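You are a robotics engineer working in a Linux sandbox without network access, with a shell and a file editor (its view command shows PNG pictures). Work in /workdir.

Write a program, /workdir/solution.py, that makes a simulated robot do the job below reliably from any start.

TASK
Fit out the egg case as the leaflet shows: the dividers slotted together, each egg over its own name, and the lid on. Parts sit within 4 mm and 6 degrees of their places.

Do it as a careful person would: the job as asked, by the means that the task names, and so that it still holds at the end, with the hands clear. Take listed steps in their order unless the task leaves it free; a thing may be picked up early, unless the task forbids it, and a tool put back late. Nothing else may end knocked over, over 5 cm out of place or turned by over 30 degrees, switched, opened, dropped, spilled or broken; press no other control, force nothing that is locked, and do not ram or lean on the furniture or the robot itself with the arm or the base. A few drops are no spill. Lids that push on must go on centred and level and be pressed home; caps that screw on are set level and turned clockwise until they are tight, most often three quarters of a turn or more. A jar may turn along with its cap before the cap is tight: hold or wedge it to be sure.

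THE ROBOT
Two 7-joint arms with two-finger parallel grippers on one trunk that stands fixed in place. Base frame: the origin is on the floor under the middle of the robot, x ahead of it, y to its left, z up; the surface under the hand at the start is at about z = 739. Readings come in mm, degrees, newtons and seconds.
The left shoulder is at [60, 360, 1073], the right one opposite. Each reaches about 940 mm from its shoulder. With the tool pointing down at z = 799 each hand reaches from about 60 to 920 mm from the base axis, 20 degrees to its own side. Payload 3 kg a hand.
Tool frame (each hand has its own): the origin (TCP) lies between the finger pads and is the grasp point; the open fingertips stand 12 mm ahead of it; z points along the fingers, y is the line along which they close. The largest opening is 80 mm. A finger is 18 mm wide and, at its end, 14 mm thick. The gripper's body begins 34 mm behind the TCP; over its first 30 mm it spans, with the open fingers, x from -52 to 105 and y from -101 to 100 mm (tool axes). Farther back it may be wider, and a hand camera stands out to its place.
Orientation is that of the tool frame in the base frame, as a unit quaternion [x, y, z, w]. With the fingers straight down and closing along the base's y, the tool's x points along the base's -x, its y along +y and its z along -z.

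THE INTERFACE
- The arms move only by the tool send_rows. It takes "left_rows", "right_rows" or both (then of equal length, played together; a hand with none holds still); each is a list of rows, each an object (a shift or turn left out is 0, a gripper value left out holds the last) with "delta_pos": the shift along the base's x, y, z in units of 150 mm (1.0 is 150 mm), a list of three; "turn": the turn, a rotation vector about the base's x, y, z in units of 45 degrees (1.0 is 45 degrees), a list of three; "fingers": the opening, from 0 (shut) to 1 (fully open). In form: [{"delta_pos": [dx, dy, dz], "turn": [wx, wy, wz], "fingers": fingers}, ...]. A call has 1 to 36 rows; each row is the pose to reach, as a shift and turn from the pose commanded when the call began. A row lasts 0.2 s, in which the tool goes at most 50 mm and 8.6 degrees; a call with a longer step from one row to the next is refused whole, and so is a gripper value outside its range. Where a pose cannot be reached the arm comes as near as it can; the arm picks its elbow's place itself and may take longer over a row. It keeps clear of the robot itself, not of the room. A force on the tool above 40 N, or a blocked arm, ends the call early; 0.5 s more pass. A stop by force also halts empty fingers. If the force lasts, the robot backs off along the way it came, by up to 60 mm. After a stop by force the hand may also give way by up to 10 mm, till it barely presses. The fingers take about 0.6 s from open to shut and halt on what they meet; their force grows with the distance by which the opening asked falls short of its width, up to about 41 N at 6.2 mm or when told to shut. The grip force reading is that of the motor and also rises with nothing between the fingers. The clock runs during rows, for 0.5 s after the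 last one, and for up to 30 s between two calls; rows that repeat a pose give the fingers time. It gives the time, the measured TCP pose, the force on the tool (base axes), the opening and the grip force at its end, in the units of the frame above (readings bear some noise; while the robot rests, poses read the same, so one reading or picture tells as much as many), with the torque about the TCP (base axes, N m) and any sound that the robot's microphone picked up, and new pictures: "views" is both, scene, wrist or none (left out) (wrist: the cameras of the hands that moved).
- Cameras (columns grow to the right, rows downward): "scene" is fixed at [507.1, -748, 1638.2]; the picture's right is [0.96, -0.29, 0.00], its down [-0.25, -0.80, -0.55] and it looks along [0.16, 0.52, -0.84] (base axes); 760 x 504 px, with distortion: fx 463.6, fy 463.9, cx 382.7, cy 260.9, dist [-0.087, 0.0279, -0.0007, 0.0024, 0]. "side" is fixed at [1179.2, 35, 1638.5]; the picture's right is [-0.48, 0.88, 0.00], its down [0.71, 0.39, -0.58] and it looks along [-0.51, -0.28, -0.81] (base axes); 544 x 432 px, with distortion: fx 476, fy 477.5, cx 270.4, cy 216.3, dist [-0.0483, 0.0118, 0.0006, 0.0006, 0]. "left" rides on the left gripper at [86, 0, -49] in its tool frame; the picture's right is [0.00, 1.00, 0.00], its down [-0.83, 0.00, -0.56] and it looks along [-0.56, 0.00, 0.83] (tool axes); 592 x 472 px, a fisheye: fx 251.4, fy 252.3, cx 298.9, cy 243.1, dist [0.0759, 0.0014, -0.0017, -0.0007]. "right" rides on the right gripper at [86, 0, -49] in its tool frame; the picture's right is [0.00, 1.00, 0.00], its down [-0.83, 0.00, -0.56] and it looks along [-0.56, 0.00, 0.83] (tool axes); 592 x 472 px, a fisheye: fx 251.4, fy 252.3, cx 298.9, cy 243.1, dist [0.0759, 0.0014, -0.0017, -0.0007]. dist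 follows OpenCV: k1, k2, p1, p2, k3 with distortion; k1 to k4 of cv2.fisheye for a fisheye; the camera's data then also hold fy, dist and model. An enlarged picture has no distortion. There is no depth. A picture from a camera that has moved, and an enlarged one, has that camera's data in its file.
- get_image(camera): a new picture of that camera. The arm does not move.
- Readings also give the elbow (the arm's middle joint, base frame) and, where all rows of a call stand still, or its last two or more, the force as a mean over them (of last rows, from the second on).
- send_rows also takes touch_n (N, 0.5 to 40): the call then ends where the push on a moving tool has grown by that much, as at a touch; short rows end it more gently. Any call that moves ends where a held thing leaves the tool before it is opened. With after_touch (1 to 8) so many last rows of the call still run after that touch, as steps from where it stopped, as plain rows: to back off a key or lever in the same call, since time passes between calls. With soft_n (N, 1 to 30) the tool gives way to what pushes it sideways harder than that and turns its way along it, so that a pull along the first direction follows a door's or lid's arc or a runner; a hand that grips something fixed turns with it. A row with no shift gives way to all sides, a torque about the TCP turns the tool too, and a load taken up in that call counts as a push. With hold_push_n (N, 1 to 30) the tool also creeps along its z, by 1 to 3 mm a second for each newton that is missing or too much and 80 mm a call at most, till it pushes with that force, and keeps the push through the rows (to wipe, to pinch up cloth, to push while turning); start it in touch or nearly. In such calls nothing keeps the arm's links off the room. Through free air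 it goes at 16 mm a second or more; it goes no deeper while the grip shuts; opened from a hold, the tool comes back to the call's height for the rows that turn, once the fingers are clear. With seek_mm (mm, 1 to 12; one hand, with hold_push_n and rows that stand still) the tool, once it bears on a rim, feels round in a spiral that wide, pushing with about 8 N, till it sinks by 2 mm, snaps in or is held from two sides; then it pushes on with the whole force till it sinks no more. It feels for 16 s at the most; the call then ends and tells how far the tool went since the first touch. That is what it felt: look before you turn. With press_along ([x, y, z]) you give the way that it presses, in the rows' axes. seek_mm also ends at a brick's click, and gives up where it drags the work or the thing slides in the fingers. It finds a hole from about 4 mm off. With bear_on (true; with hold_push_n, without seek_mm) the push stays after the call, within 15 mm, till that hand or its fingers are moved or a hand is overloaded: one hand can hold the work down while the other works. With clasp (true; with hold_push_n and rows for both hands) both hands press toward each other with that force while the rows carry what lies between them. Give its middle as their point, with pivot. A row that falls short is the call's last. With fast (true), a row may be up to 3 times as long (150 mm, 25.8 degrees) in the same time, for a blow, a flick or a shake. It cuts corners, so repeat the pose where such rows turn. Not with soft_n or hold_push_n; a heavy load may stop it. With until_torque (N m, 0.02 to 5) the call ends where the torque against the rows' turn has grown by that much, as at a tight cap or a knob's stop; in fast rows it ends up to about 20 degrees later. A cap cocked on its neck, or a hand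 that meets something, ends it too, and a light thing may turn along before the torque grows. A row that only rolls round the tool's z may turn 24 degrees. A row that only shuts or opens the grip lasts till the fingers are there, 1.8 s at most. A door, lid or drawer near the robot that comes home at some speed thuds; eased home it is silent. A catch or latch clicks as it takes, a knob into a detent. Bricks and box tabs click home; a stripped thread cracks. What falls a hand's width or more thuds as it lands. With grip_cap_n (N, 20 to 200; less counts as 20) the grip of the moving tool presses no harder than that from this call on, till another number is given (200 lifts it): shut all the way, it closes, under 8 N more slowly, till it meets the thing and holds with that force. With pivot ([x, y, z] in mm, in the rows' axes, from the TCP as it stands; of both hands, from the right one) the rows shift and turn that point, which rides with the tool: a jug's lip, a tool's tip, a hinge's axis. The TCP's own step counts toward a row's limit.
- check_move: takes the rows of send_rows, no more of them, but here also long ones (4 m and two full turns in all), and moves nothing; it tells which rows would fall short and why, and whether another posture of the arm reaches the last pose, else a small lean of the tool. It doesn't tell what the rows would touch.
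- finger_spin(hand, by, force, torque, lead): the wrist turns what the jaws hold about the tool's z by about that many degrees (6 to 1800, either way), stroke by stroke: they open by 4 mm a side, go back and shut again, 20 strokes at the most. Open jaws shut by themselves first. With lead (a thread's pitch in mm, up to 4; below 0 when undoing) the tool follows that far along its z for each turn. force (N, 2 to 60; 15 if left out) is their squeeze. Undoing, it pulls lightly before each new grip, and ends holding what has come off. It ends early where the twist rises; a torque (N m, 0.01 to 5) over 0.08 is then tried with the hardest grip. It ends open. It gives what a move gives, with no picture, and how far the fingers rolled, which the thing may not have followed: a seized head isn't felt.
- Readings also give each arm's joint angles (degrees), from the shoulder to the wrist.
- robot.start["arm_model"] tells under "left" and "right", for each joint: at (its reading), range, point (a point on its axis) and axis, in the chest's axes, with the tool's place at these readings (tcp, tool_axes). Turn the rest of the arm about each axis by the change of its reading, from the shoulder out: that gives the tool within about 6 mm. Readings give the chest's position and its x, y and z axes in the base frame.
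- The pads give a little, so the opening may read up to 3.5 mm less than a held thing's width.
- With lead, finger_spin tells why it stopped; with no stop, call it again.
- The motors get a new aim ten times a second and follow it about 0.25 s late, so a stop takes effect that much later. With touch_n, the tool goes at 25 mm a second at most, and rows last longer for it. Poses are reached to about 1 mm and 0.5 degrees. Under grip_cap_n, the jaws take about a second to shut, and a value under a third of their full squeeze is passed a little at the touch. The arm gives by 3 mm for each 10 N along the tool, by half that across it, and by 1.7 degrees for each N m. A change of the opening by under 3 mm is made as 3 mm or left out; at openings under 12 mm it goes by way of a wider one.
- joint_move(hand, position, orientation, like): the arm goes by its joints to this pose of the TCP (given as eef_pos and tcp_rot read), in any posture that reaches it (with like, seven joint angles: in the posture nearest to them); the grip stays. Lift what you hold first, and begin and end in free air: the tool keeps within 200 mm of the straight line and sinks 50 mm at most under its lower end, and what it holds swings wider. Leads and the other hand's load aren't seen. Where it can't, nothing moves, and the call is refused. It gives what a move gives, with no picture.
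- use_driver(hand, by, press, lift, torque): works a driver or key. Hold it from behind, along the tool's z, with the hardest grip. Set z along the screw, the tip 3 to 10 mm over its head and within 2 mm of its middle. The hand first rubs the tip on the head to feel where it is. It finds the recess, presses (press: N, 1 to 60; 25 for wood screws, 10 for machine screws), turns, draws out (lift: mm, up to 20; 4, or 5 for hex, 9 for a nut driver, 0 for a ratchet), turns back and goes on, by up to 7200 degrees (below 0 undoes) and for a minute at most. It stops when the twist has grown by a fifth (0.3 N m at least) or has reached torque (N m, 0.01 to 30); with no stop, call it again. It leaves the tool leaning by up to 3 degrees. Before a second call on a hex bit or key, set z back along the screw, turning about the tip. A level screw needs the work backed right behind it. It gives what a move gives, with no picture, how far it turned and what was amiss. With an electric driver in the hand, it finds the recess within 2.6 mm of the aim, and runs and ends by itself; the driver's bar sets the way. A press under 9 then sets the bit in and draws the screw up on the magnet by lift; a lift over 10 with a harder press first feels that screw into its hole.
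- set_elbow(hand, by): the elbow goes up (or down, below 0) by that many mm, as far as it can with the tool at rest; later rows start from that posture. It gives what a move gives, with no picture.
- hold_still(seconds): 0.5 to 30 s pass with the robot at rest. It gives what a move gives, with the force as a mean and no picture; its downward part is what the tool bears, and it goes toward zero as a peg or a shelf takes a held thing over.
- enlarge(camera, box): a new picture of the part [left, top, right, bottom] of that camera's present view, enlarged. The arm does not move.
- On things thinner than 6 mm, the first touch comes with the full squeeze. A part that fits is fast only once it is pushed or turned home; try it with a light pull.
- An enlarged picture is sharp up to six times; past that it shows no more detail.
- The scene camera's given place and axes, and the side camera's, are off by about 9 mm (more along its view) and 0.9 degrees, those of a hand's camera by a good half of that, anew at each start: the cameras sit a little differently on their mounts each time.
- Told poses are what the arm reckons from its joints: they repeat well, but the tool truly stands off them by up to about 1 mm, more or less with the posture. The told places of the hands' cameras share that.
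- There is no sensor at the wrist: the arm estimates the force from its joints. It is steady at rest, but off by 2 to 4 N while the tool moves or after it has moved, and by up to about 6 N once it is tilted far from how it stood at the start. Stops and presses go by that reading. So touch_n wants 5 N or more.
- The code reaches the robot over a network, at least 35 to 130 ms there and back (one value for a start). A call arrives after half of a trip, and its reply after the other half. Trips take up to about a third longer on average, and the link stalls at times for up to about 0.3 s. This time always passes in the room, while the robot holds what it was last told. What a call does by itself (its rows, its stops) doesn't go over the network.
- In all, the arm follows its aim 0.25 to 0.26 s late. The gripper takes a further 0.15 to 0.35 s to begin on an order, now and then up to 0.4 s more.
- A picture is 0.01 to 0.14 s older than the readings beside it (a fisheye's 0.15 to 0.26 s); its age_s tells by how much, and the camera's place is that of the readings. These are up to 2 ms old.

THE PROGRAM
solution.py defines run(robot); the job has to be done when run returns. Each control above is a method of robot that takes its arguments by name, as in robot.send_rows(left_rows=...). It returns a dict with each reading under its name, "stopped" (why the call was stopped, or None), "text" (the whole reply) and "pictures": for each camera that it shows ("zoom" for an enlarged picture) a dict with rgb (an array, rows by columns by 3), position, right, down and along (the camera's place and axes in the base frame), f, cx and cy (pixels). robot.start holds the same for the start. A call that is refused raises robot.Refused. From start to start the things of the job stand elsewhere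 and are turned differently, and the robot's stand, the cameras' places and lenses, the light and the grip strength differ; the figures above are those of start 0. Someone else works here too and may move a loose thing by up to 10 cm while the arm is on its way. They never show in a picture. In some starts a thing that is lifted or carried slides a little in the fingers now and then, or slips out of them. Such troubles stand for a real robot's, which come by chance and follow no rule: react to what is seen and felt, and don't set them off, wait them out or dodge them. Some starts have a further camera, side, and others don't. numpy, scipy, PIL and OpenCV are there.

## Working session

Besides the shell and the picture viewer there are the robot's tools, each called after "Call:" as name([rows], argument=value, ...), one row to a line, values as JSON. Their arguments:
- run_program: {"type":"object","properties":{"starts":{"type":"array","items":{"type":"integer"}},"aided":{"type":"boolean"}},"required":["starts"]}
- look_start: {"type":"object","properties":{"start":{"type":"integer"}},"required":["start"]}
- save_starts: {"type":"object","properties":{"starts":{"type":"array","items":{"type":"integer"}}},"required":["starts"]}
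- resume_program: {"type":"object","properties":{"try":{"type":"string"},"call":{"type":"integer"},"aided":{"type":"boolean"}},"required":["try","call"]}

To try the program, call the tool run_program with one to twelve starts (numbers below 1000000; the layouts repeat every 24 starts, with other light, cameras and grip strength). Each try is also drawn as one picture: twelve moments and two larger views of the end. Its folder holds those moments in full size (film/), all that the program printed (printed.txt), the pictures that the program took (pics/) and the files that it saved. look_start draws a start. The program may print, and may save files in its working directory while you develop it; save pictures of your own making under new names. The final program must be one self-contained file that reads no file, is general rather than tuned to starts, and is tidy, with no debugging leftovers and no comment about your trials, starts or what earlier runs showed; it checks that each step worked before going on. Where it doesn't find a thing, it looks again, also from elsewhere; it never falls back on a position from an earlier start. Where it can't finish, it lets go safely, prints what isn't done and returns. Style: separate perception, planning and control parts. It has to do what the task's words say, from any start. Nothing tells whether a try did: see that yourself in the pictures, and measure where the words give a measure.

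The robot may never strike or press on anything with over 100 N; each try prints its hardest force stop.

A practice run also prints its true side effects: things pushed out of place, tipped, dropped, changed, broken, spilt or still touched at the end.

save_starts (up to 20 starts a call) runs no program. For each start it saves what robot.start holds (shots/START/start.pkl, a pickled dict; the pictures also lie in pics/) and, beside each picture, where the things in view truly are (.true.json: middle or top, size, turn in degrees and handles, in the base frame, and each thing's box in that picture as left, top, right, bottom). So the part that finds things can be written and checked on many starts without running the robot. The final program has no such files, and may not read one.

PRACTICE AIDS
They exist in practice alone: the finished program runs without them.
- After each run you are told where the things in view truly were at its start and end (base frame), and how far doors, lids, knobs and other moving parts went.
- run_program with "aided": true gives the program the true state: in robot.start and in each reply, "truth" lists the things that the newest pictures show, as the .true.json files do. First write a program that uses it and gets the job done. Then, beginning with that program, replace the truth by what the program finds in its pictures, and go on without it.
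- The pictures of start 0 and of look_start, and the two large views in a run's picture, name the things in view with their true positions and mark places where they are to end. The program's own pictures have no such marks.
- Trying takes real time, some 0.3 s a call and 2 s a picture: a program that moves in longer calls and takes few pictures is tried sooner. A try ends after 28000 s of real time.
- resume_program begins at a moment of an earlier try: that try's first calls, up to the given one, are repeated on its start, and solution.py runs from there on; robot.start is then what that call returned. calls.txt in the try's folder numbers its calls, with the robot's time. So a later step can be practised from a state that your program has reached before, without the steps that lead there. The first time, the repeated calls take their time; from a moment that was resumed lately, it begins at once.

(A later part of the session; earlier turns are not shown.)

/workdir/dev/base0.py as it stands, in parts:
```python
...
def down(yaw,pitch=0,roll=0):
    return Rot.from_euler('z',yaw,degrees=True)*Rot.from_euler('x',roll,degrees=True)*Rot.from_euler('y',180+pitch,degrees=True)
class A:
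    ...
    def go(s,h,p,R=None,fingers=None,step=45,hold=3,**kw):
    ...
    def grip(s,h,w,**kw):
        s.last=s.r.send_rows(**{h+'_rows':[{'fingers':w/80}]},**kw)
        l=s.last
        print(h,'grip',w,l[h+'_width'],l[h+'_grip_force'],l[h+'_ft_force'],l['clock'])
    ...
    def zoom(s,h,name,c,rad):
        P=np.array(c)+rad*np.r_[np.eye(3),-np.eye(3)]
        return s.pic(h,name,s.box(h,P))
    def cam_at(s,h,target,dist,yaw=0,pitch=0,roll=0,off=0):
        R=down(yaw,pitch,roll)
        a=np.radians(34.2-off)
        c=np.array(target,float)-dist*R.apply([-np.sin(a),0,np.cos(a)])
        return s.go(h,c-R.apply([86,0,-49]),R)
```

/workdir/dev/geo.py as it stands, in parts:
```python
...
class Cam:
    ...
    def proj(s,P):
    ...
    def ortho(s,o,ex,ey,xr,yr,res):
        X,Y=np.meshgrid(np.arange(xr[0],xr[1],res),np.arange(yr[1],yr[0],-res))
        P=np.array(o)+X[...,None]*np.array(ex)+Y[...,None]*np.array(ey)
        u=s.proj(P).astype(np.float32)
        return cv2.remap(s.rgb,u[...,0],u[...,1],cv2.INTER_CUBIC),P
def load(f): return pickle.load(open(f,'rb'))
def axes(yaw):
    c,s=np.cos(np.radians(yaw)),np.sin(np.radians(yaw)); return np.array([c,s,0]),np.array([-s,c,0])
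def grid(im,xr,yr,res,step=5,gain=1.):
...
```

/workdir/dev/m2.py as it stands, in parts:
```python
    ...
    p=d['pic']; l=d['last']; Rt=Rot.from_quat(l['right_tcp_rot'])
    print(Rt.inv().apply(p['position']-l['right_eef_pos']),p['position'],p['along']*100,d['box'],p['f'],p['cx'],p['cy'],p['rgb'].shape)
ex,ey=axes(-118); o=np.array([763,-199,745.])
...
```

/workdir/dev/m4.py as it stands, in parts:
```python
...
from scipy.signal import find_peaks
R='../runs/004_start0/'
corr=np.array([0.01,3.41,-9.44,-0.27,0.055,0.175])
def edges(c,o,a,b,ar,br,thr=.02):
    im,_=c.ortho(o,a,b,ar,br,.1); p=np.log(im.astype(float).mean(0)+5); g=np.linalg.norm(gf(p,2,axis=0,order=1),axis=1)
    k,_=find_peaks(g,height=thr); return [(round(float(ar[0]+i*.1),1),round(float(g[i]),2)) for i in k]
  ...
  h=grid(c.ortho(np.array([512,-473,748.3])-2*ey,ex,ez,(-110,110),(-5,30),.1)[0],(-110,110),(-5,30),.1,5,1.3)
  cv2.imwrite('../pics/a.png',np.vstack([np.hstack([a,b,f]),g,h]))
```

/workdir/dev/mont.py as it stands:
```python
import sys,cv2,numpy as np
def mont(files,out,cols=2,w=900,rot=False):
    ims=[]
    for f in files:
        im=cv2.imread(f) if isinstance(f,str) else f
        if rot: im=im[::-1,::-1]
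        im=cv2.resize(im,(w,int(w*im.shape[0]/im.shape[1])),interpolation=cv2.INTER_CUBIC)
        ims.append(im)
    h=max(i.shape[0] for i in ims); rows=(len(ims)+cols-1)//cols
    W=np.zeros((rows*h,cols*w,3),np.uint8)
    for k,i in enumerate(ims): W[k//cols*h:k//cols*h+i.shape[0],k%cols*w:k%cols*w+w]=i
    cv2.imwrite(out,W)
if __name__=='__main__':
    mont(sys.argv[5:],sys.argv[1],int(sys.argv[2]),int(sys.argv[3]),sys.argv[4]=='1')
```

View /workdir/pics/a.png

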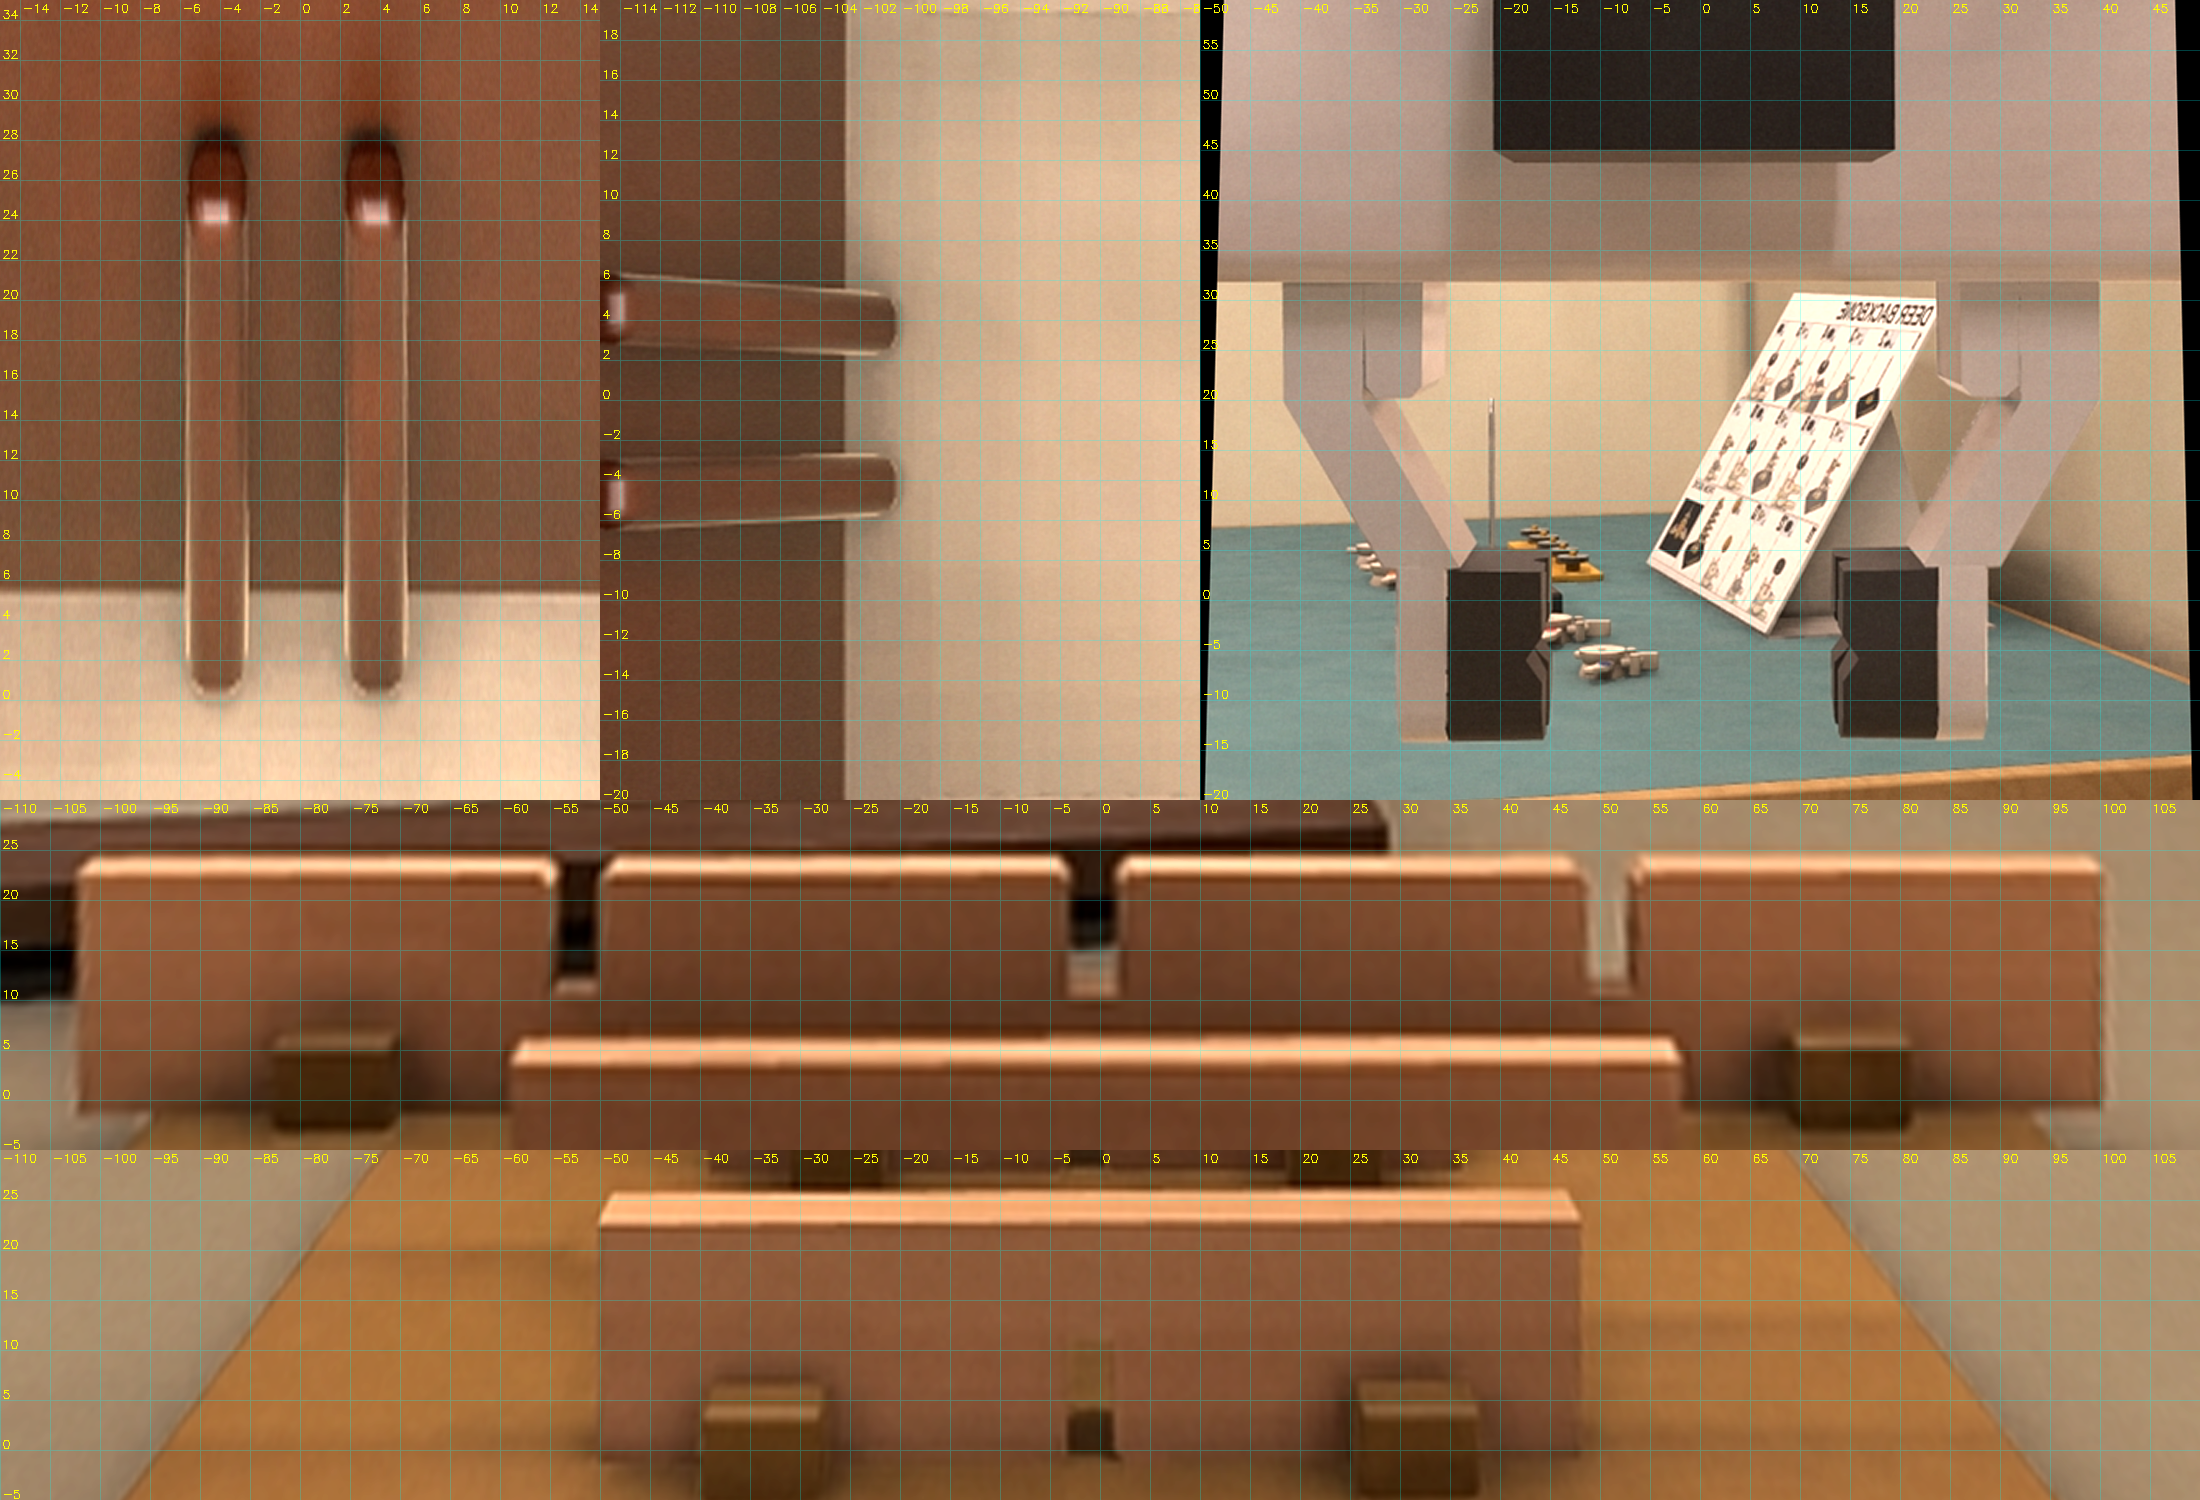

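```bash
cd /workdir; cat dev/base0.py > solution.py; cat >> solution.py <<'E'
def run(robot):
    a=A(robot)
    T={t['name']:t for t in robot.start['truth']}
    a.go('left',[450,420,1077])
    eggs={k.split()[1]:np.array(t['centre']) for k,t in T.items() if 'boxed' in k}
    a.go('right',[560,-100,950],down(-10,-20))
    a.go('right',[600,45,850],down(-10,-35))
    for k,c in eggs.items(): a.zoom('right','e0_'+k,c,25)
    a.go('right',[690,60,940],down(30,-10))
    a.go('right',[760,0,900],down(120,0))
    a.go('right',[720,40,900],down(170,0))
    for k,c in eggs.items(): a.zoom('right','e1_'+k,c,25)
    a.go('right',[700,-300,950],down(90,0))
    a.go('right',[715,-660,830],down(79,-30))
    a.zoom('right','lid0',[749,-464,755],25); a.zoom('right','lid1',[728,-570,745],70)
    a.go('right',[749,-430,900],down(79,0))
    a.zoom('right','lid2',[749,-464,755],125)
    a.go('right',[600,-150,1000],down(0))
    a.cam_at('left',[600,-150,1060],400,-90,-55.8)
    a.zoom('left','hand0',[590,-150,1090],140)
    a.go('right',[600,-150,1000],down(90))
    a.zoom('left','hand1',[590,-150,1090],140)
    a.go('left',[450,420,1077],down(0))
    ey=np.array([np.cos(np.radians(-28)),np.sin(np.radians(-28)),0])
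    p=np.array([763,-199,792])-54.5*ey
    a.go('right',p+[0,0,60],down(62),fingers=30)
    a.go('right',p)
    a.grip('right',0)
    a.go('right',p-20*ey,step=3)
    a.go('right',p-70*ey,step=5)
    a.go('right',p-70*ey+[0,0,2],step=5)
    a.grip('right',30)
    a.go('right',p+[0,0,100])
E
```

```text
(no output)
```

Call:
run_program(starts=[0], aided=true)

```text
start 0: the program ran to its end; ended at 56 s after 42 calls; force stops 0; side effects: none; picture: runs/005_start0/film.png
truly, at the start (base frame, mm): egg case middle [763.0, -199.0, 767.0], turned -118.0 degrees; long divider middle [626.0, -509.0, 759.0], turned -108.0 degrees; short divider middle [512.0, -473.0, 759.0], turned -108.0 degrees; short divider middle [550.0, -485.0, 759.0], turned -108.0 degrees; short divider middle [588.0, -497.0, 759.0], turned -108.0 degrees; boxed thrush egg middle [758.0, -32.0, 755.0], turned -99.0 degrees; boxed dove egg middle [859.0, -45.0, 756.0], turned -113.0 degrees; boxed plover egg middle [691.0, 60.0, 760.0], turned -90.0 degrees; boxed rook egg middle [795.0, 46.0, 759.0], turned -97.0 degrees; boxed kestrel egg middle [874.0, 54.0, 759.0], turned -109.0 degrees; boxed grebe egg middle [667.0, -51.0, 758.0], turned -110.0 degrees; boxed nightjar egg middle [811.0, 133.0, 757.0], turned -84.0 degrees; boxed starling egg middle [693.0, 154.0, 756.0], turned -116.0 degrees; glazed lid middle [749.0, -464.0, 756.0], turned -101.0 degrees; divider rack middle [569.0, -491.0, 748.0], turned -108.0 degrees
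truly, at the end (base frame, mm): egg case middle [703.0, -167.0, 767.0], turned -119.0 degrees; long divider middle [626.0, -509.0, 759.0], turned -108.0 degrees; short divider middle [512.0, -473.0, 759.0], turned -108.0 degrees; short divider middle [550.0, -485.0, 759.0], turned -108.0 degrees; short divider middle [588.0, -497.0, 759.0], turned -108.0 degrees; boxed thrush egg middle [758.0, -32.0, 755.0], turned -99.0 degrees; boxed dove egg middle [859.0, -45.0, 756.0], turned -113.0 degrees; boxed plover egg middle [691.0, 60.0, 760.0], turned -90.0 degrees; boxed rook egg middle [795.0, 46.0, 759.0], turned -97.0 degrees; boxed kestrel egg middle [874.0, 54.0, 759.0], turned -109.0 degrees; boxed grebe egg middle [667.0, -51.0, 758.0], turned -110.0 degrees; boxed nightjar egg middle [811.0, 133.0, 757.0], turned -84.0 degrees; boxed starling egg middle [693.0, 154.0, 756.0], turned -116.0 degrees; glazed lid middle [749.0, -464.0, 756.0], turned -101.0 degrees; egg case leaflet middle [1036.0, -341.0, 872.0], turned -92.0 degrees; divider rack middle [569.0, -491.0, 748.0], turned -108.0 degrees
left go [ 450  420 1077] err [-0.3 -0.3 -0.2] [0. 0. 0.] F [0.2, 0.8, 0.6] 80.0 None 2.4
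right go [ 560 -100  950] err [-0.2 -0.2 -0.3] [ 0.05  0.11 -0.13] F [-0.6, 2.9, -1.1] 80.0 None 5.0
right go [600  45 850] err [-0.5 -0.1  0.1] [ 0.07  0.16 -0.09] F [1.0, 1.0, -0.5] 80.0 None 7.1
right go [690  60 940] err [-0.2  0.2 -0.1] [ 0.23 -0.15 -0.22] F [0.2, 1.9, -2.4] 80.0 None 10.3
right go [760   0 900] err [-0.8 -0.3 -0.1] [ 0.06  0.1  -0.26] F [-0.9, 2.5, -0.7] 80.0 None 13.9
right go [720  40 900] err [-0.1  0.2  0.1] [-0.09  0.24  0.13] F [-0.4, 2.1, -1.1] 80.0 None 16.5
right go [ 700 -300  950] err [ 0.2 -0.5  0.1] [ 0.08 -0.08  0.08] F [1.5, 1.3, 0.4] 80.0 None 20.7
right go [ 715 -660  830] err [-0.7 -0.2  0.2] [-0.18  0.12 -0.06] F [-0.2, 0.8, 0.2] 80.0 None 23.7
right go [ 749 -430  900] err [-0.6 -0.4  0. ] [ 0.16 -0.02 -0.12] F [1.8, 2.4, -1.3] 80.0 None 26.3
right go [ 600 -150 1000] err [-0.6  0.  -0.1] [-0.11 -0.11 -0.23] F [-0.6, 3.5, -1.8] 80.0 None 29.5
left go [ 600.   161.1 1103.6] err [-0.2 -0.6  0.1] [-0.12 -0.25  0.04] F [0.4, -2.0, 0.1] 80.0 None 33.3
right go [ 600 -150 1000] err [-0.2 -0.5  0.2] [-0.24 -0.08 -0.16] F [-1.4, 0.6, -0.2] 80.0 None 37.0
left go [ 450  420 1077] err [ 0.  -0.2  0.4] [ 0.23 -0.11  0.  ] F [-0.2, 0.6, 0.5] 80.0 None 40.9
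right go [ 714.9 -173.4  852. ] err [ 0.1 -0.4 -0.3] [-0.26 -0.02 -0.15] F [-0.6, 1.7, -0.9] 30.1 None 43.1
right go [ 714.9 -173.4  792. ] err [-0.5 -0.3  0. ] [-0.26 -0.02 -0.15] F [-1.1, 2.0, -0.4] 30.1 None 44.6
right grip 0 9.0 41.0 [-0.7, 1.5, -0.3] 46.0
right go [ 697.2 -164.   792. ] err [-0.1 -0.9 -0.2] [-0.26 -0.02 -0.25] F [0.8, -0.6, -0.5] 9.0 None 48.5
right go [ 653.1 -140.6  792. ] err [ 0.  -0.  -0.1] [-0.1  -0.06 -0.25] F [1.6, 0.1, 1.0] 9.0 None 51.9
right go [ 653.1 -140.6  794. ] err [-0.4 -0.1 -1.5] [-0.02  0.26 -0.25] F [-0.2, 1.9, -2.6] 9.0 None 53.3
right grip 30 29.8 0.1 [0.5, 2.5, 1.6] 54.5
right go [ 714.9 -173.4  892. ] err [-0.7  0.3  0.3] [-0.06  0.1  -0.15] F [1.0, 0.8, -1.8] 29.8 None 56.3
```

```bash
cd /workdir; R=runs/005_start0; python3 dev/mont.py pics/a.png 6 330 1 $R/e0_*.png $R/e1_*.png $R/lid0.png $R/lid1.png; cd dev; cat > m5.py <<'E'
from geo import *
from m4 import corr
R='../runs/005_start0/'; ez=np.array([0,0,1])
c=Cam(load(R+'hand0.pkl')['pic'])
a=grid(c.ortho([600,-150,1000],[1,0,0],ez,(-150,110),(-30,230),.3)[0],(-150,110),(-30,230),.3,10,1.5)
c=Cam(load(R+'hand1.pkl')['pic'])
b=grid(c.ortho([600,-150,1000],[1,0,0],ez,(-130,130),(-30,230),.3)[0],(-130,130),(-30,230),.3,10,1.5)
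ex,ey=axes(-101); o=np.array([749,-464,739.6])
c=Cam(load(R+'lid0.pkl')['pic'],corr); print((c.p-o)@np.c_[ex,ey,ez])
k=grid(c.ortho(o,ey,ez,(-20,20),(0,45),.08)[0],(-20,20),(0,45),.08,5,1.5)
c=Cam(load(R+'lid1.pkl')['pic'],corr)
l=grid(c.ortho(o+111*ex,ey,ez,(-25,73.72),(-15,30),.08)[0],(-25,73.7),(-15,30),.08,5,2.5)
t=np.hstack([a,b]); u=np.hstack([k,l])
cv2.imwrite('../pics/b.png',np.vstack([t,u[:,:t.shape[1]]]))
E
python3 m5.py
```

```text
[303.24   2.57  96.81]
```

View /workdir/pics/a.png

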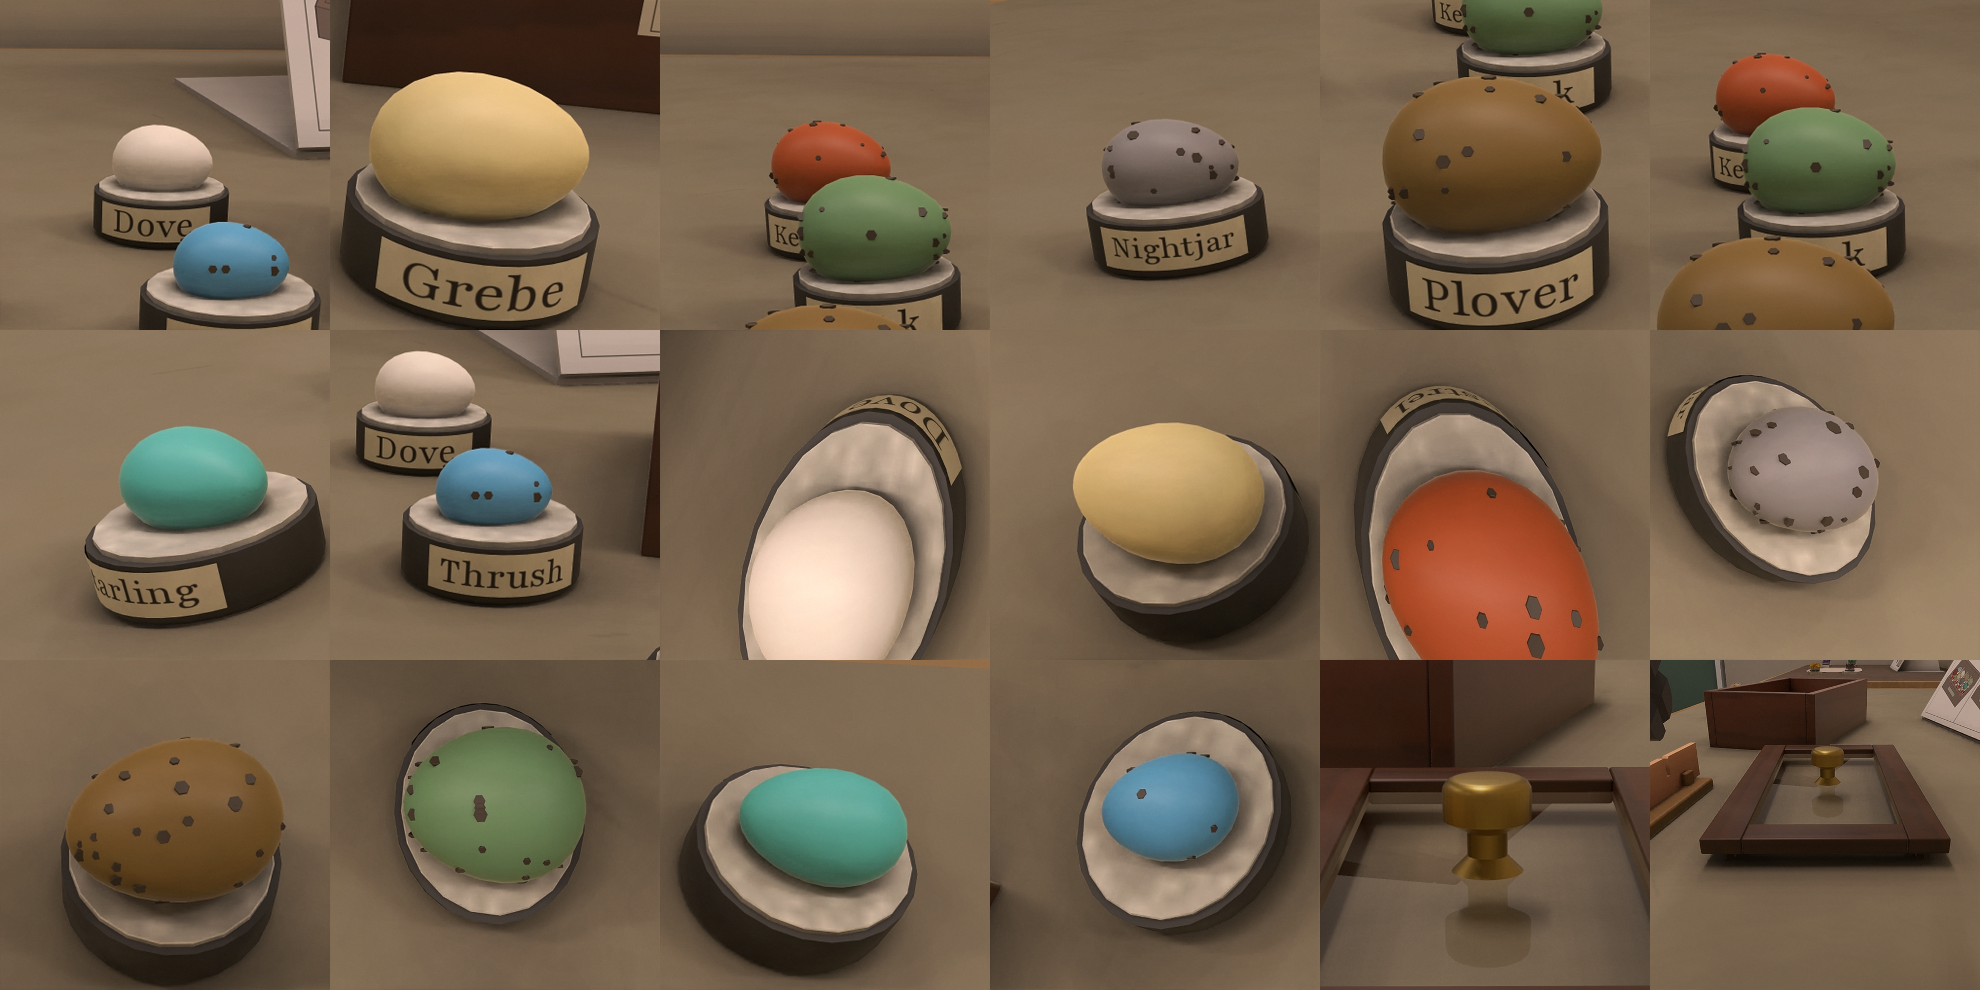

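View /workdir/pics/b.png

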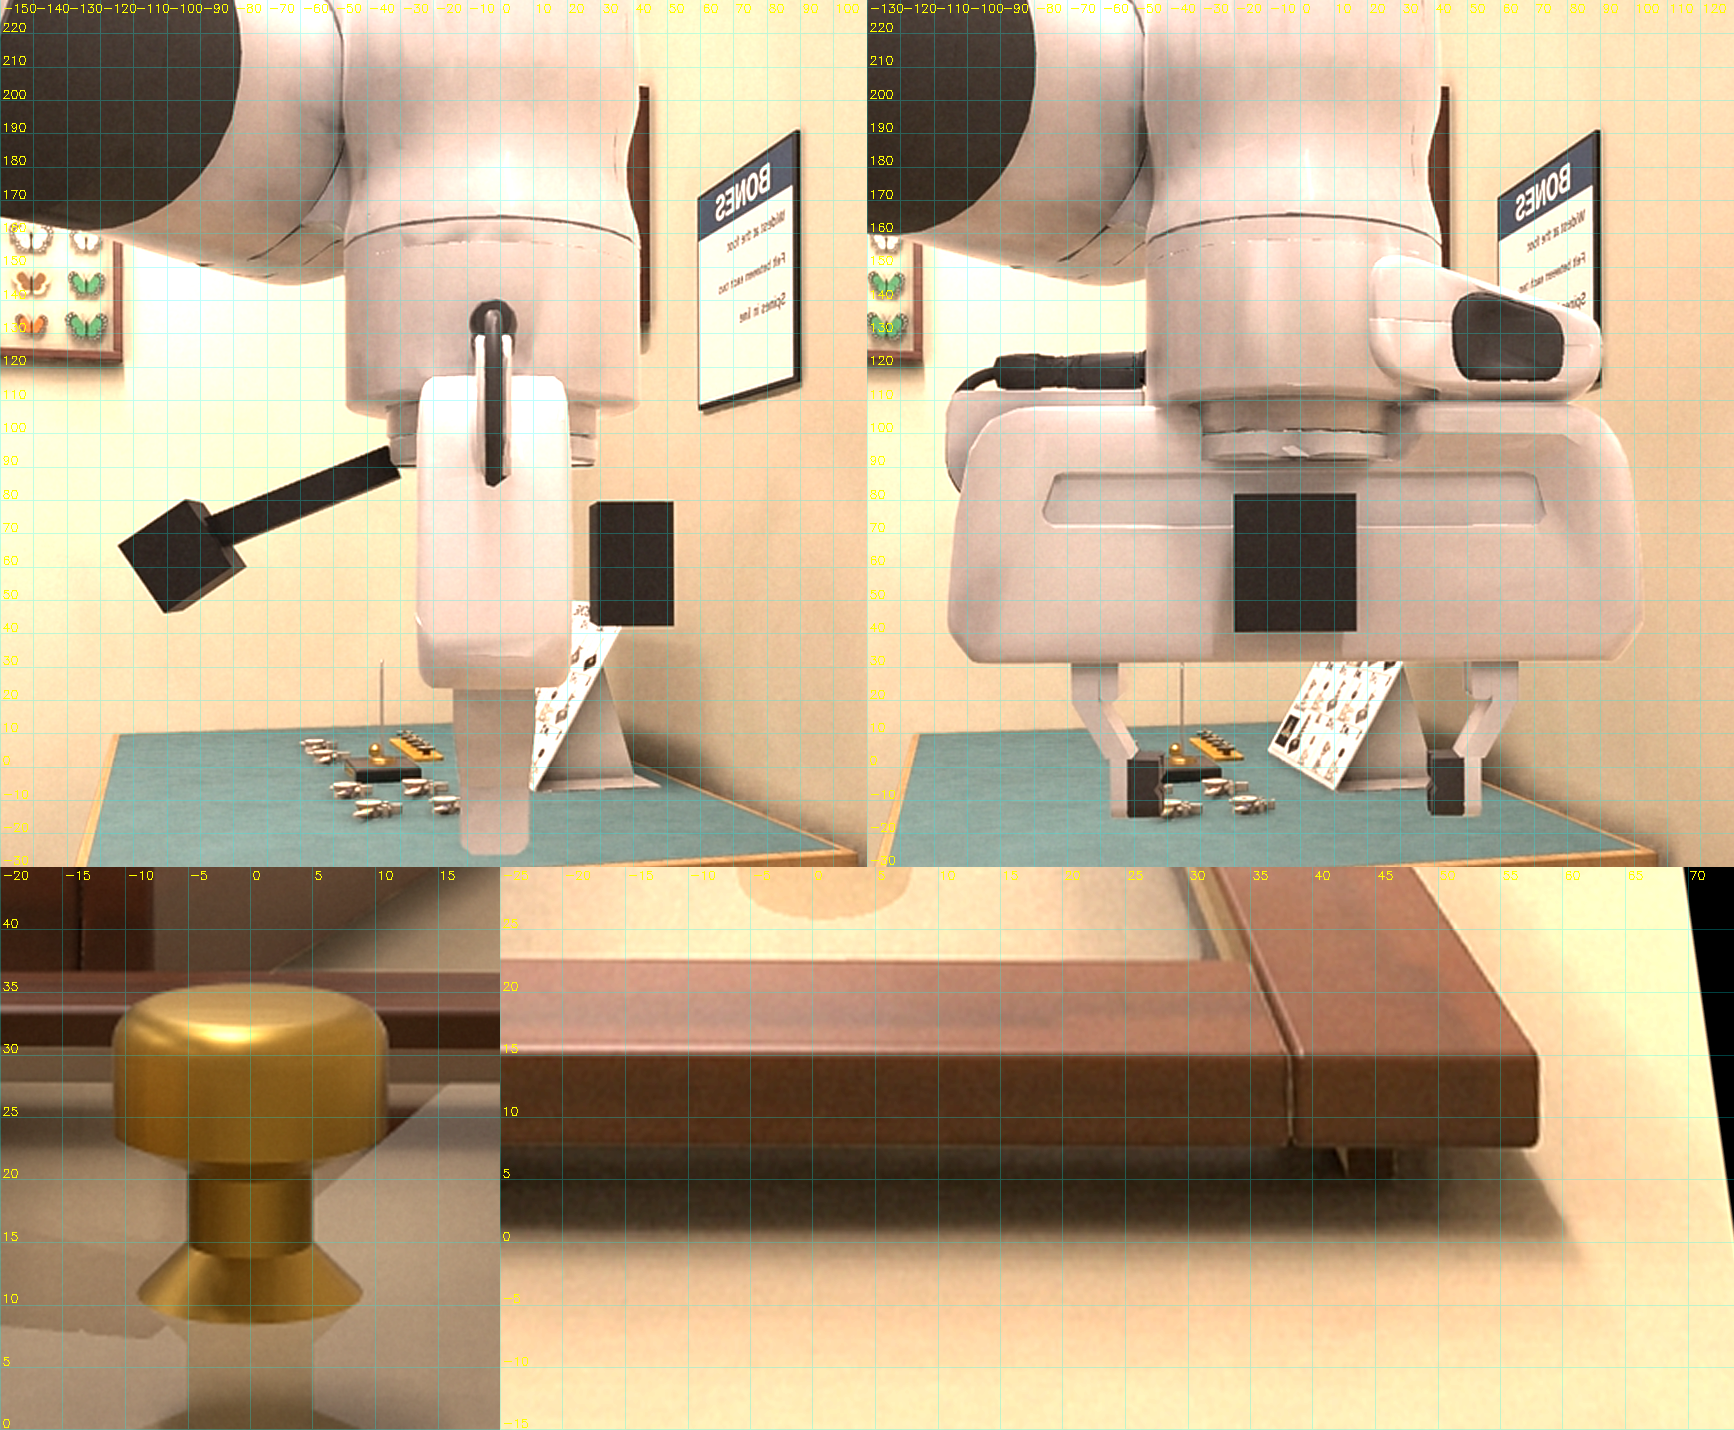

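```bash
cd /workdir/dev; cat > m6.py <<'E'
from geo import *
from m4 import corr
from scipy.optimize import least_squares
from scipy.ndimage import gaussian_filter1d as gf
R='../runs/005_start0/'
T={'dove':(859,-45,-113,34),'grebe':(667,-51,-110,37.6),'kestrel':(874,54,-109,38.4),'nightjar':(811,133,-84,34.8),'plover':(691,60,-90,40.6),'rook':(795,46,-97,39.2),'starling':(693,154,-116,33.2),'thrush':(758,-32,-99,31.1)}
t,ph=np.meshgrid(np.linspace(0,np.pi,60),np.linspace(0,2*np.pi,90)); t=t.ravel(); ph=ph.ravel()
A=np.linspace(0,2*np.pi,120,endpoint=False); Nn=np.c_[np.cos(A),np.sin(A)]
def W(x,P): return Rot.from_euler('z',x[3],degrees=True).apply(P)+x[:3]
def egg(x,i=slice(None)):
    a,b,k,h,x0=x[4:9]; r=b*np.sin(t[i])*(1-k*np.cos(t[i]))
    return W(x,np.c_[a*np.cos(t[i])+x0,r*np.cos(ph[i]),h+r*np.sin(ph[i])])
def ring(x,r,z): return W(x,np.c_[Nn*r,np.full(120,z)])
def box(x,i=slice(None)): return np.r_[ring(x,x[9],.6),ring(x,x[9],x[10])][i]
def cot(x,i=slice(None)): return ring(x,x[11],x[12])[i]
def lab(x,i=slice(None)):
    z=np.linspace(4,9,8); a=np.radians(np.r_[np.full(8,-90-x[13]),np.full(8,-90+x[13]),np.tile(np.linspace(-120,-60,8),2)])
    return W(x,np.c_[21.2*np.cos(a),21.2*np.sin(a),np.r_[z,z,np.full(8,x[14]),np.full(8,x[15])]])[i]
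def search(c,u,n,rng,pol=0):
    s=np.linspace(-rng,rng,61); q=(u[:,None]+s[None,:,None]*n[:,None]).astype(np.float32)
    p=cv2.remap(c.L,q[...,0],q[...,1],cv2.INTER_LINEAR); g=gf(p,1.5,axis=1,order=1,mode='nearest')
    m=np.linalg.norm(g,axis=2) if not pol else g.sum(2)*pol
    m=m*np.exp(-.5*(s/rng)**2)
    return u+s[m.argmax(1)][:,None]*n
ims=[]
for name,(X,Y,yaw,H) in T.items():
    C=[Cam(load(R+f'e{i}_{name}.pkl')['pic'],corr) for i in(0,1)]
    for c in C: c.L=cv2.GaussianBlur(c.rgb.astype(np.float32),(0,0),1.2)
    b=(H-12)/2; x=np.array([X,Y,739.6,yaw,b*1.38,b,.1,H-b,0,21,12.5,19.5,13.5,48,2,11.]); x00=x.copy()
    for rng in(2,2,1.5,1,1,.6,.6):
        ob=[]
        for v,c in enumerate(C):
            sc=c.f[0]/((x[:3]-c.p)@c.R[:,2])
            ue=c.proj(egg(x)); hull=cv2.convexHull(ue.astype(np.float32))
            out=lambda u:np.array([cv2.pointPolygonTest(hull,(float(a),float(b)),True)<-1.2*sc for a,b in u])
            def add(fn,i,n,ok,pol):
                u=c.proj(fn(x,i)); ok=ok&(u>8).all(1)&(u<584).all(1)
                if ok.any(): ob.append((c,fn,i[ok],n[ok],search(c,u[ok],n[ok],rng*sc,pol)))
            add(egg,(ue@Nn.T).argmax(0),Nn,np.ones(120,bool),0)
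            ub=c.proj(box(x)); i=(ub@Nn.T).argmax(0); add(box,i,Nn,out(ub[i]),1)
            uc=c.proj(cot(x)); i=(uc@Nn.T).argmax(0); add(cot,i,Nn,out(uc[i]),-1)
            if v==0 and name not in('kestrel','rook','dove','starling'):
                add(lab,np.arange(32),np.repeat([[1,0],[-1,0],[0,-1.],[0,1]],8,0),np.ones(32,bool),-1)
        f=lambda y:np.concatenate([((c.proj(fn(y,i))-u)*n).sum(1)*((x[:3]-c.p)@c.R[:,2])/c.f[0] for c,fn,i,n,u in ob]+[(y-x00)*.01])
        s=least_squares(f,x,loss='cauchy',f_scale=.15); x=s.x
    print(name,x[:4],'a b k h x0',x[4:9],'top %.1f'%(egg(x)[:,2].max()-x[2]),'box',x[9:],'med %.2f'%np.median(abs(s.fun)))
    for c in C:
        im=c.rgb[...,::-1].copy()
        for cc,fn,i,n,u in ob:
            if cc is c:
                for p in c.proj(fn(x,i)): cv2.circle(im,tuple(int(round(v)) for v in p),2,(0,0,255),-1)
        ims.append(im)
from mont import mont
mont(ims,'../pics/a.png',6,300,True)
E
python3 m6.py
```

```text
dove [ 859.32  -45.14  740.68 -114.95] a b k h x0 [15.55 11.59  0.1  22.48 -0.27] top 34.1 box [21.11 14.13 19.54 15.56 48.    2.   11.  ] med 0.11
grebe [ 667.65  -50.33  740.56 -110.36] a b k h x0 [17.94 13.25  0.09 24.66  0.08] top 38.0 box [20.81 14.24 19.36 15.28 50.53  2.94  9.75] med 0.10
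kestrel [ 873.83   53.37  740.51 -111.97] a b k h x0 [18.6  13.92  0.12 25.03 -0.26] top 39.0 box [20.74 15.54 19.44 14.19 48.    2.   11.  ] med 0.11
nightjar [810.72 132.68 741.22 -84.46] a b k h x0 [15.98 11.79  0.11 22.09  0.13] top 33.9 box [20.88 13.58 19.35 15.31 50.43  3.06  9.13] med 0.13
plover [691.7   60.79 740.7  -90.67] a b k h x0 [19.75 14.76  0.12 25.83  0.26] top 40.7 box [20.74 14.52 19.43 15.49 50.52  2.16  9.  ] med 0.11
rook [794.83  45.99 743.4  -97.2 ] a b k h x0 [18.79 13.93  0.12 22.75  0.04] top 36.8 box [21.13 11.35 19.39 12.91 48.    2.   11.  ] med 0.13
starling [ 693.76  153.44  740.73 -116.62] a b k h x0 [14.84 11.03  0.21 22.38  0.15] top 33.6 box [20.88 13.57 19.37 15.03 48.    2.   11.  ] med 0.12
thrush [ 758.25  -32.25  740.63 -100.23] a b k h x0 [13.48  9.82  0.11 21.52  0.  ] top 31.4 box [20.88 14.8  19.39 15.55 50.25  3.13  8.53] med 0.12
```

View /workdir/pics/a.png

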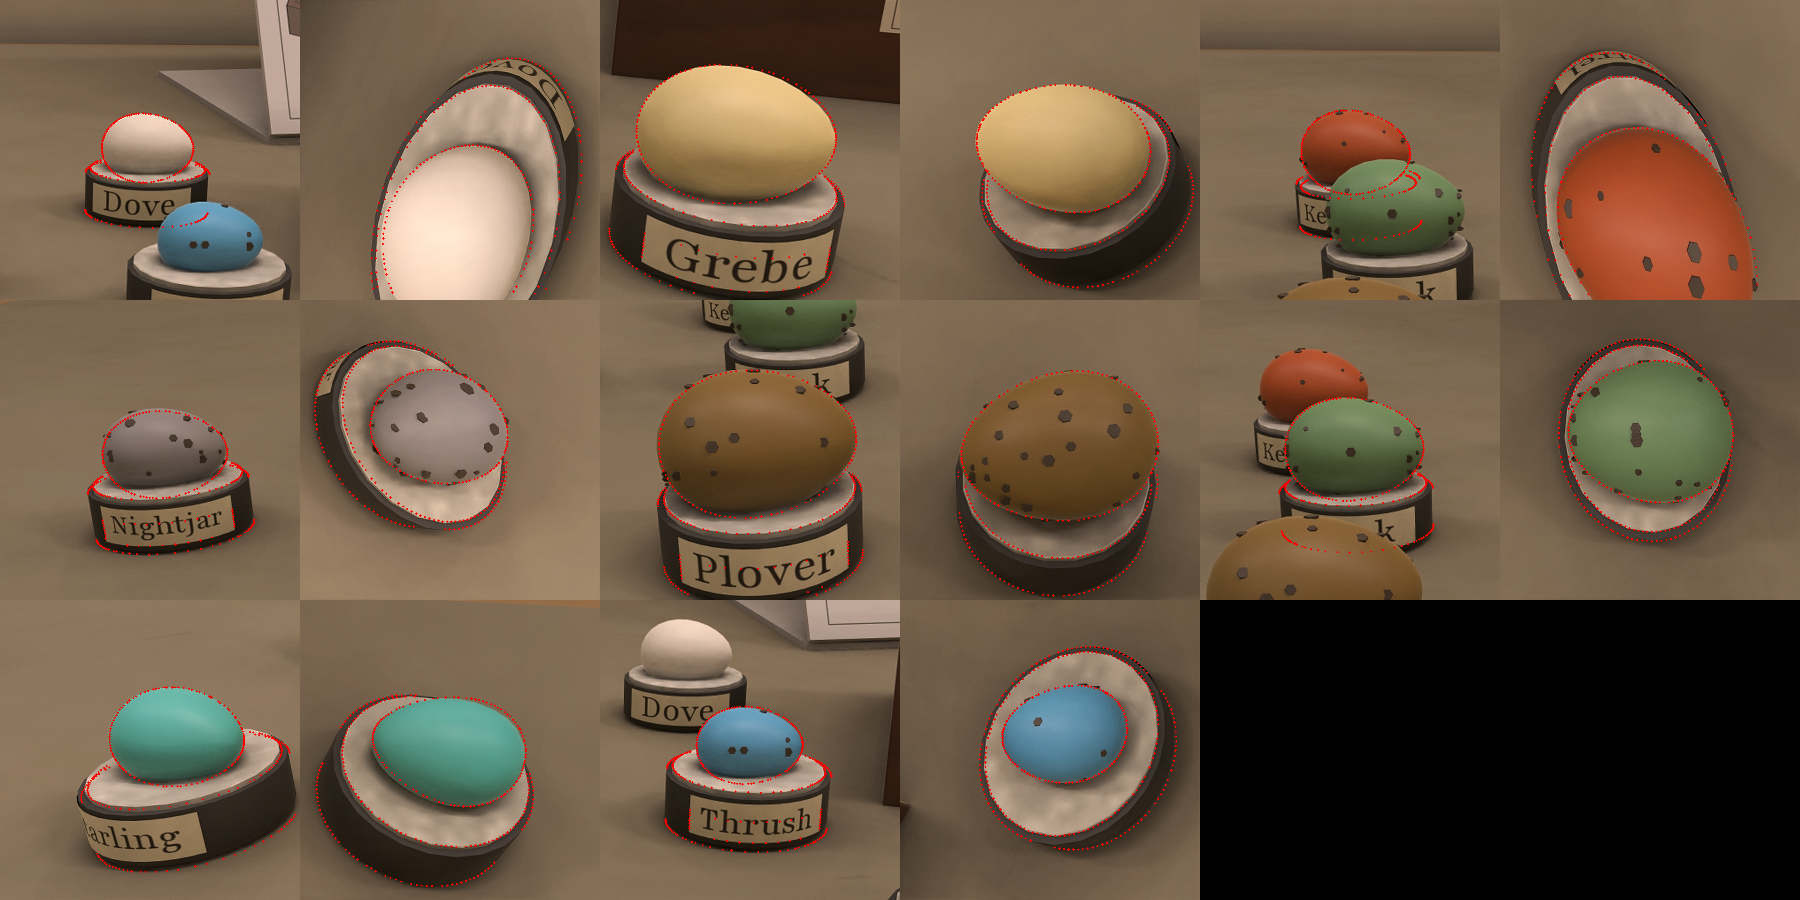

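```bash
cd /workdir/dev; cat > m7.py <<'E'
from geo import *
from m4 import corr,edges
R='../runs/004_start0/'
out=[]
for n,w in(('own80',80),('own30',30.1),('own0',0)):
    d=load(R+n+'.pkl'); c=Cam(d['pic'],corr); c0=Cam(d['pic']); l=d['last']
    N=Rot.from_matrix(np.array([[0,1,0],[-.827,0,-.5622],[-.5622,0,.827]]).T).as_matrix()
    Rt=c0.R@N.T; p=np.array(l['right_eef_pos']); print(n,(c.p-p)@Rt,(c0.p-p)@Rt)
    X,Y,Z=Rt.T
    print(edges(c,p+8.75*X,Y,Z,(-60,60),(-2,0),.05))
    print(edges(c,p+8.75*X,Y,Z,(-60,60),(5,7),.05))
    print(edges(c,p+8.75*X,Z,Y,(-20,20),(w/2+3,w/2+7),.015),edges(c,p+8.75*X,Z,Y,(-20,20),(-w/2-7,-w/2-3),.015))
    out.append(np.hstack([grid(c.ortho(p+8.75*X+s*w/2*Y,s*Y,-Z,(-8,30),(-16,26),.07)[0],(-8,30),(-16,26),.07,2,2.2) for s in(1,-1)]))
cv2.imwrite('../pics/a.png',np.vstack(out))
E
python3 m7.py; cd ..; python3 - <<'E'
import pickle,numpy as np
from scipy.spatial.transform import Rotation as Rot
for h in ('left','right'):
    Ms=[];O=[]
    for s in range(40):
        d=pickle.load(open(f'shots/{s}/start.pkl','rb')); p=d['pictures'][h]; R=Rot.from_quat(d[h+'_tcp_rot'])
        Ms.append(R.inv().as_matrix()@np.c_[p['right'],p['down'],p['along']]); O.append(R.inv().apply(p['position']-d[h+'_eef_pos']))
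    print(np.mean(Ms,0).round(4),np.median(O,0),np.std(O,0))
E
```

```text
own80 [ 87.31   0.81 -57.6 ] [ 84.82   0.8  -47.88]
[(-54.7, 0.08), (-49.6, 0.41), (-40.1, 0.08), (-33.3, 0.36), (33.3, 0.2), (35.0, 0.07), (49.4, 0.45), (54.2, 0.16)]
[(-54.6, 0.06), (-49.6, 0.42), (-37.1, 0.41), (-22.4, 0.34), (-21.8, 0.21), (-15.5, 0.14), (-15.1, 0.12), (-14.5, 0.37), (36.9, 0.26), (49.3, 0.44), (54.1, 0.16)]
[(-10.7, 0.03), (-9.0, 0.04), (-7.4, 0.05), (9.5, 0.21)] [(-10.9, 0.03), (-9.8, 0.03), (-9.1, 0.03), (-7.4, 0.05), (-5.2, 0.05), (9.8, 0.17), (10.4, 0.13), (12.2, 0.12), (13.2, 0.21)]
own30 [ 87.31   0.81 -57.6 ] [ 84.82   0.8  -47.88]
[(-39.6, 0.79), (-29.6, 0.05), (-24.5, 0.37), (-13.1, 0.09), (-12.4, 0.23), (-4.3, 0.05), (12.5, 0.14), (13.1, 0.18), (14.4, 0.11), (15.0, 0.08), (24.5, 0.45), (29.3, 0.18), (42.1, 0.73)]
[(-42.2, 0.71), (-41.0, 0.09), (-39.4, 0.17), (-38.8, 0.09), (-29.5, 0.06), (-24.5, 0.42), (-13.8, 0.17), (13.8, 0.16), (14.9, 0.08), (24.5, 0.44), (29.2, 0.16), (44.7, 0.72)]
[(-15.1, 0.05), (-14.3, 0.02), (-12.4, 0.02), (-11.7, 0.02), (-10.9, 0.02), (-10.0, 0.03), (-9.2, 0.03), (-8.6, 0.03), (-5.5, 0.04), (9.6, 0.2)] [(-15.0, 0.06), (-13.9, 0.02), (-12.1, 0.02), (-11.5, 0.02), (-10.3, 0.02), (-9.7, 0.02), (-8.9, 0.02), (-5.3, 0.1), (9.7, 0.15), (10.6, 0.02), (13.7, 0.03), (15.4, 0.02)]
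own0 [ 87.31   0.81 -57.6 ] [ 84.82   0.8  -47.88]
[(-28.3, 0.85), (-16.2, 0.06), (-13.3, 0.13), (-8.3, 0.4), (8.4, 0.45), (13.2, 0.16), (30.8, 0.8)]
[(-30.1, 0.84), (-22.3, 0.27), (-21.6, 0.16), (-15.5, 0.12), (-14.4, 0.34), (-13.9, 0.05), (-13.3, 0.25), (-8.3, 0.42), (8.4, 0.47), (13.2, 0.17), (32.7, 0.79)]
[(-18.1, 0.93), (-15.1, 0.19), (-5.8, 0.02), (-5.4, 0.06), (9.5, 0.16)] [(-18.1, 0.95), (-15.0, 0.12), (-5.4, 0.03), (9.6, 0.21)]
[[-0.000e+00 -8.270e-01 -5.622e-01]
 [ 1.000e+00 -1.000e-04  0.000e+00]
 [-1.000e-04 -5.622e-01  8.270e-01]] [ 85.6494916   0.5       -48.4      ] [0.24666952 0.1360031  0.39783739]
[[ 1.000e-04 -8.270e-01 -5.623e-01]
 [ 1.000e+00  2.000e-04 -0.000e+00]
 [ 1.000e-04 -5.623e-01  8.270e-01]] [ 84.7          1.         -47.71458826] [0.25349587 0.15958034 0.2079919 ]
```

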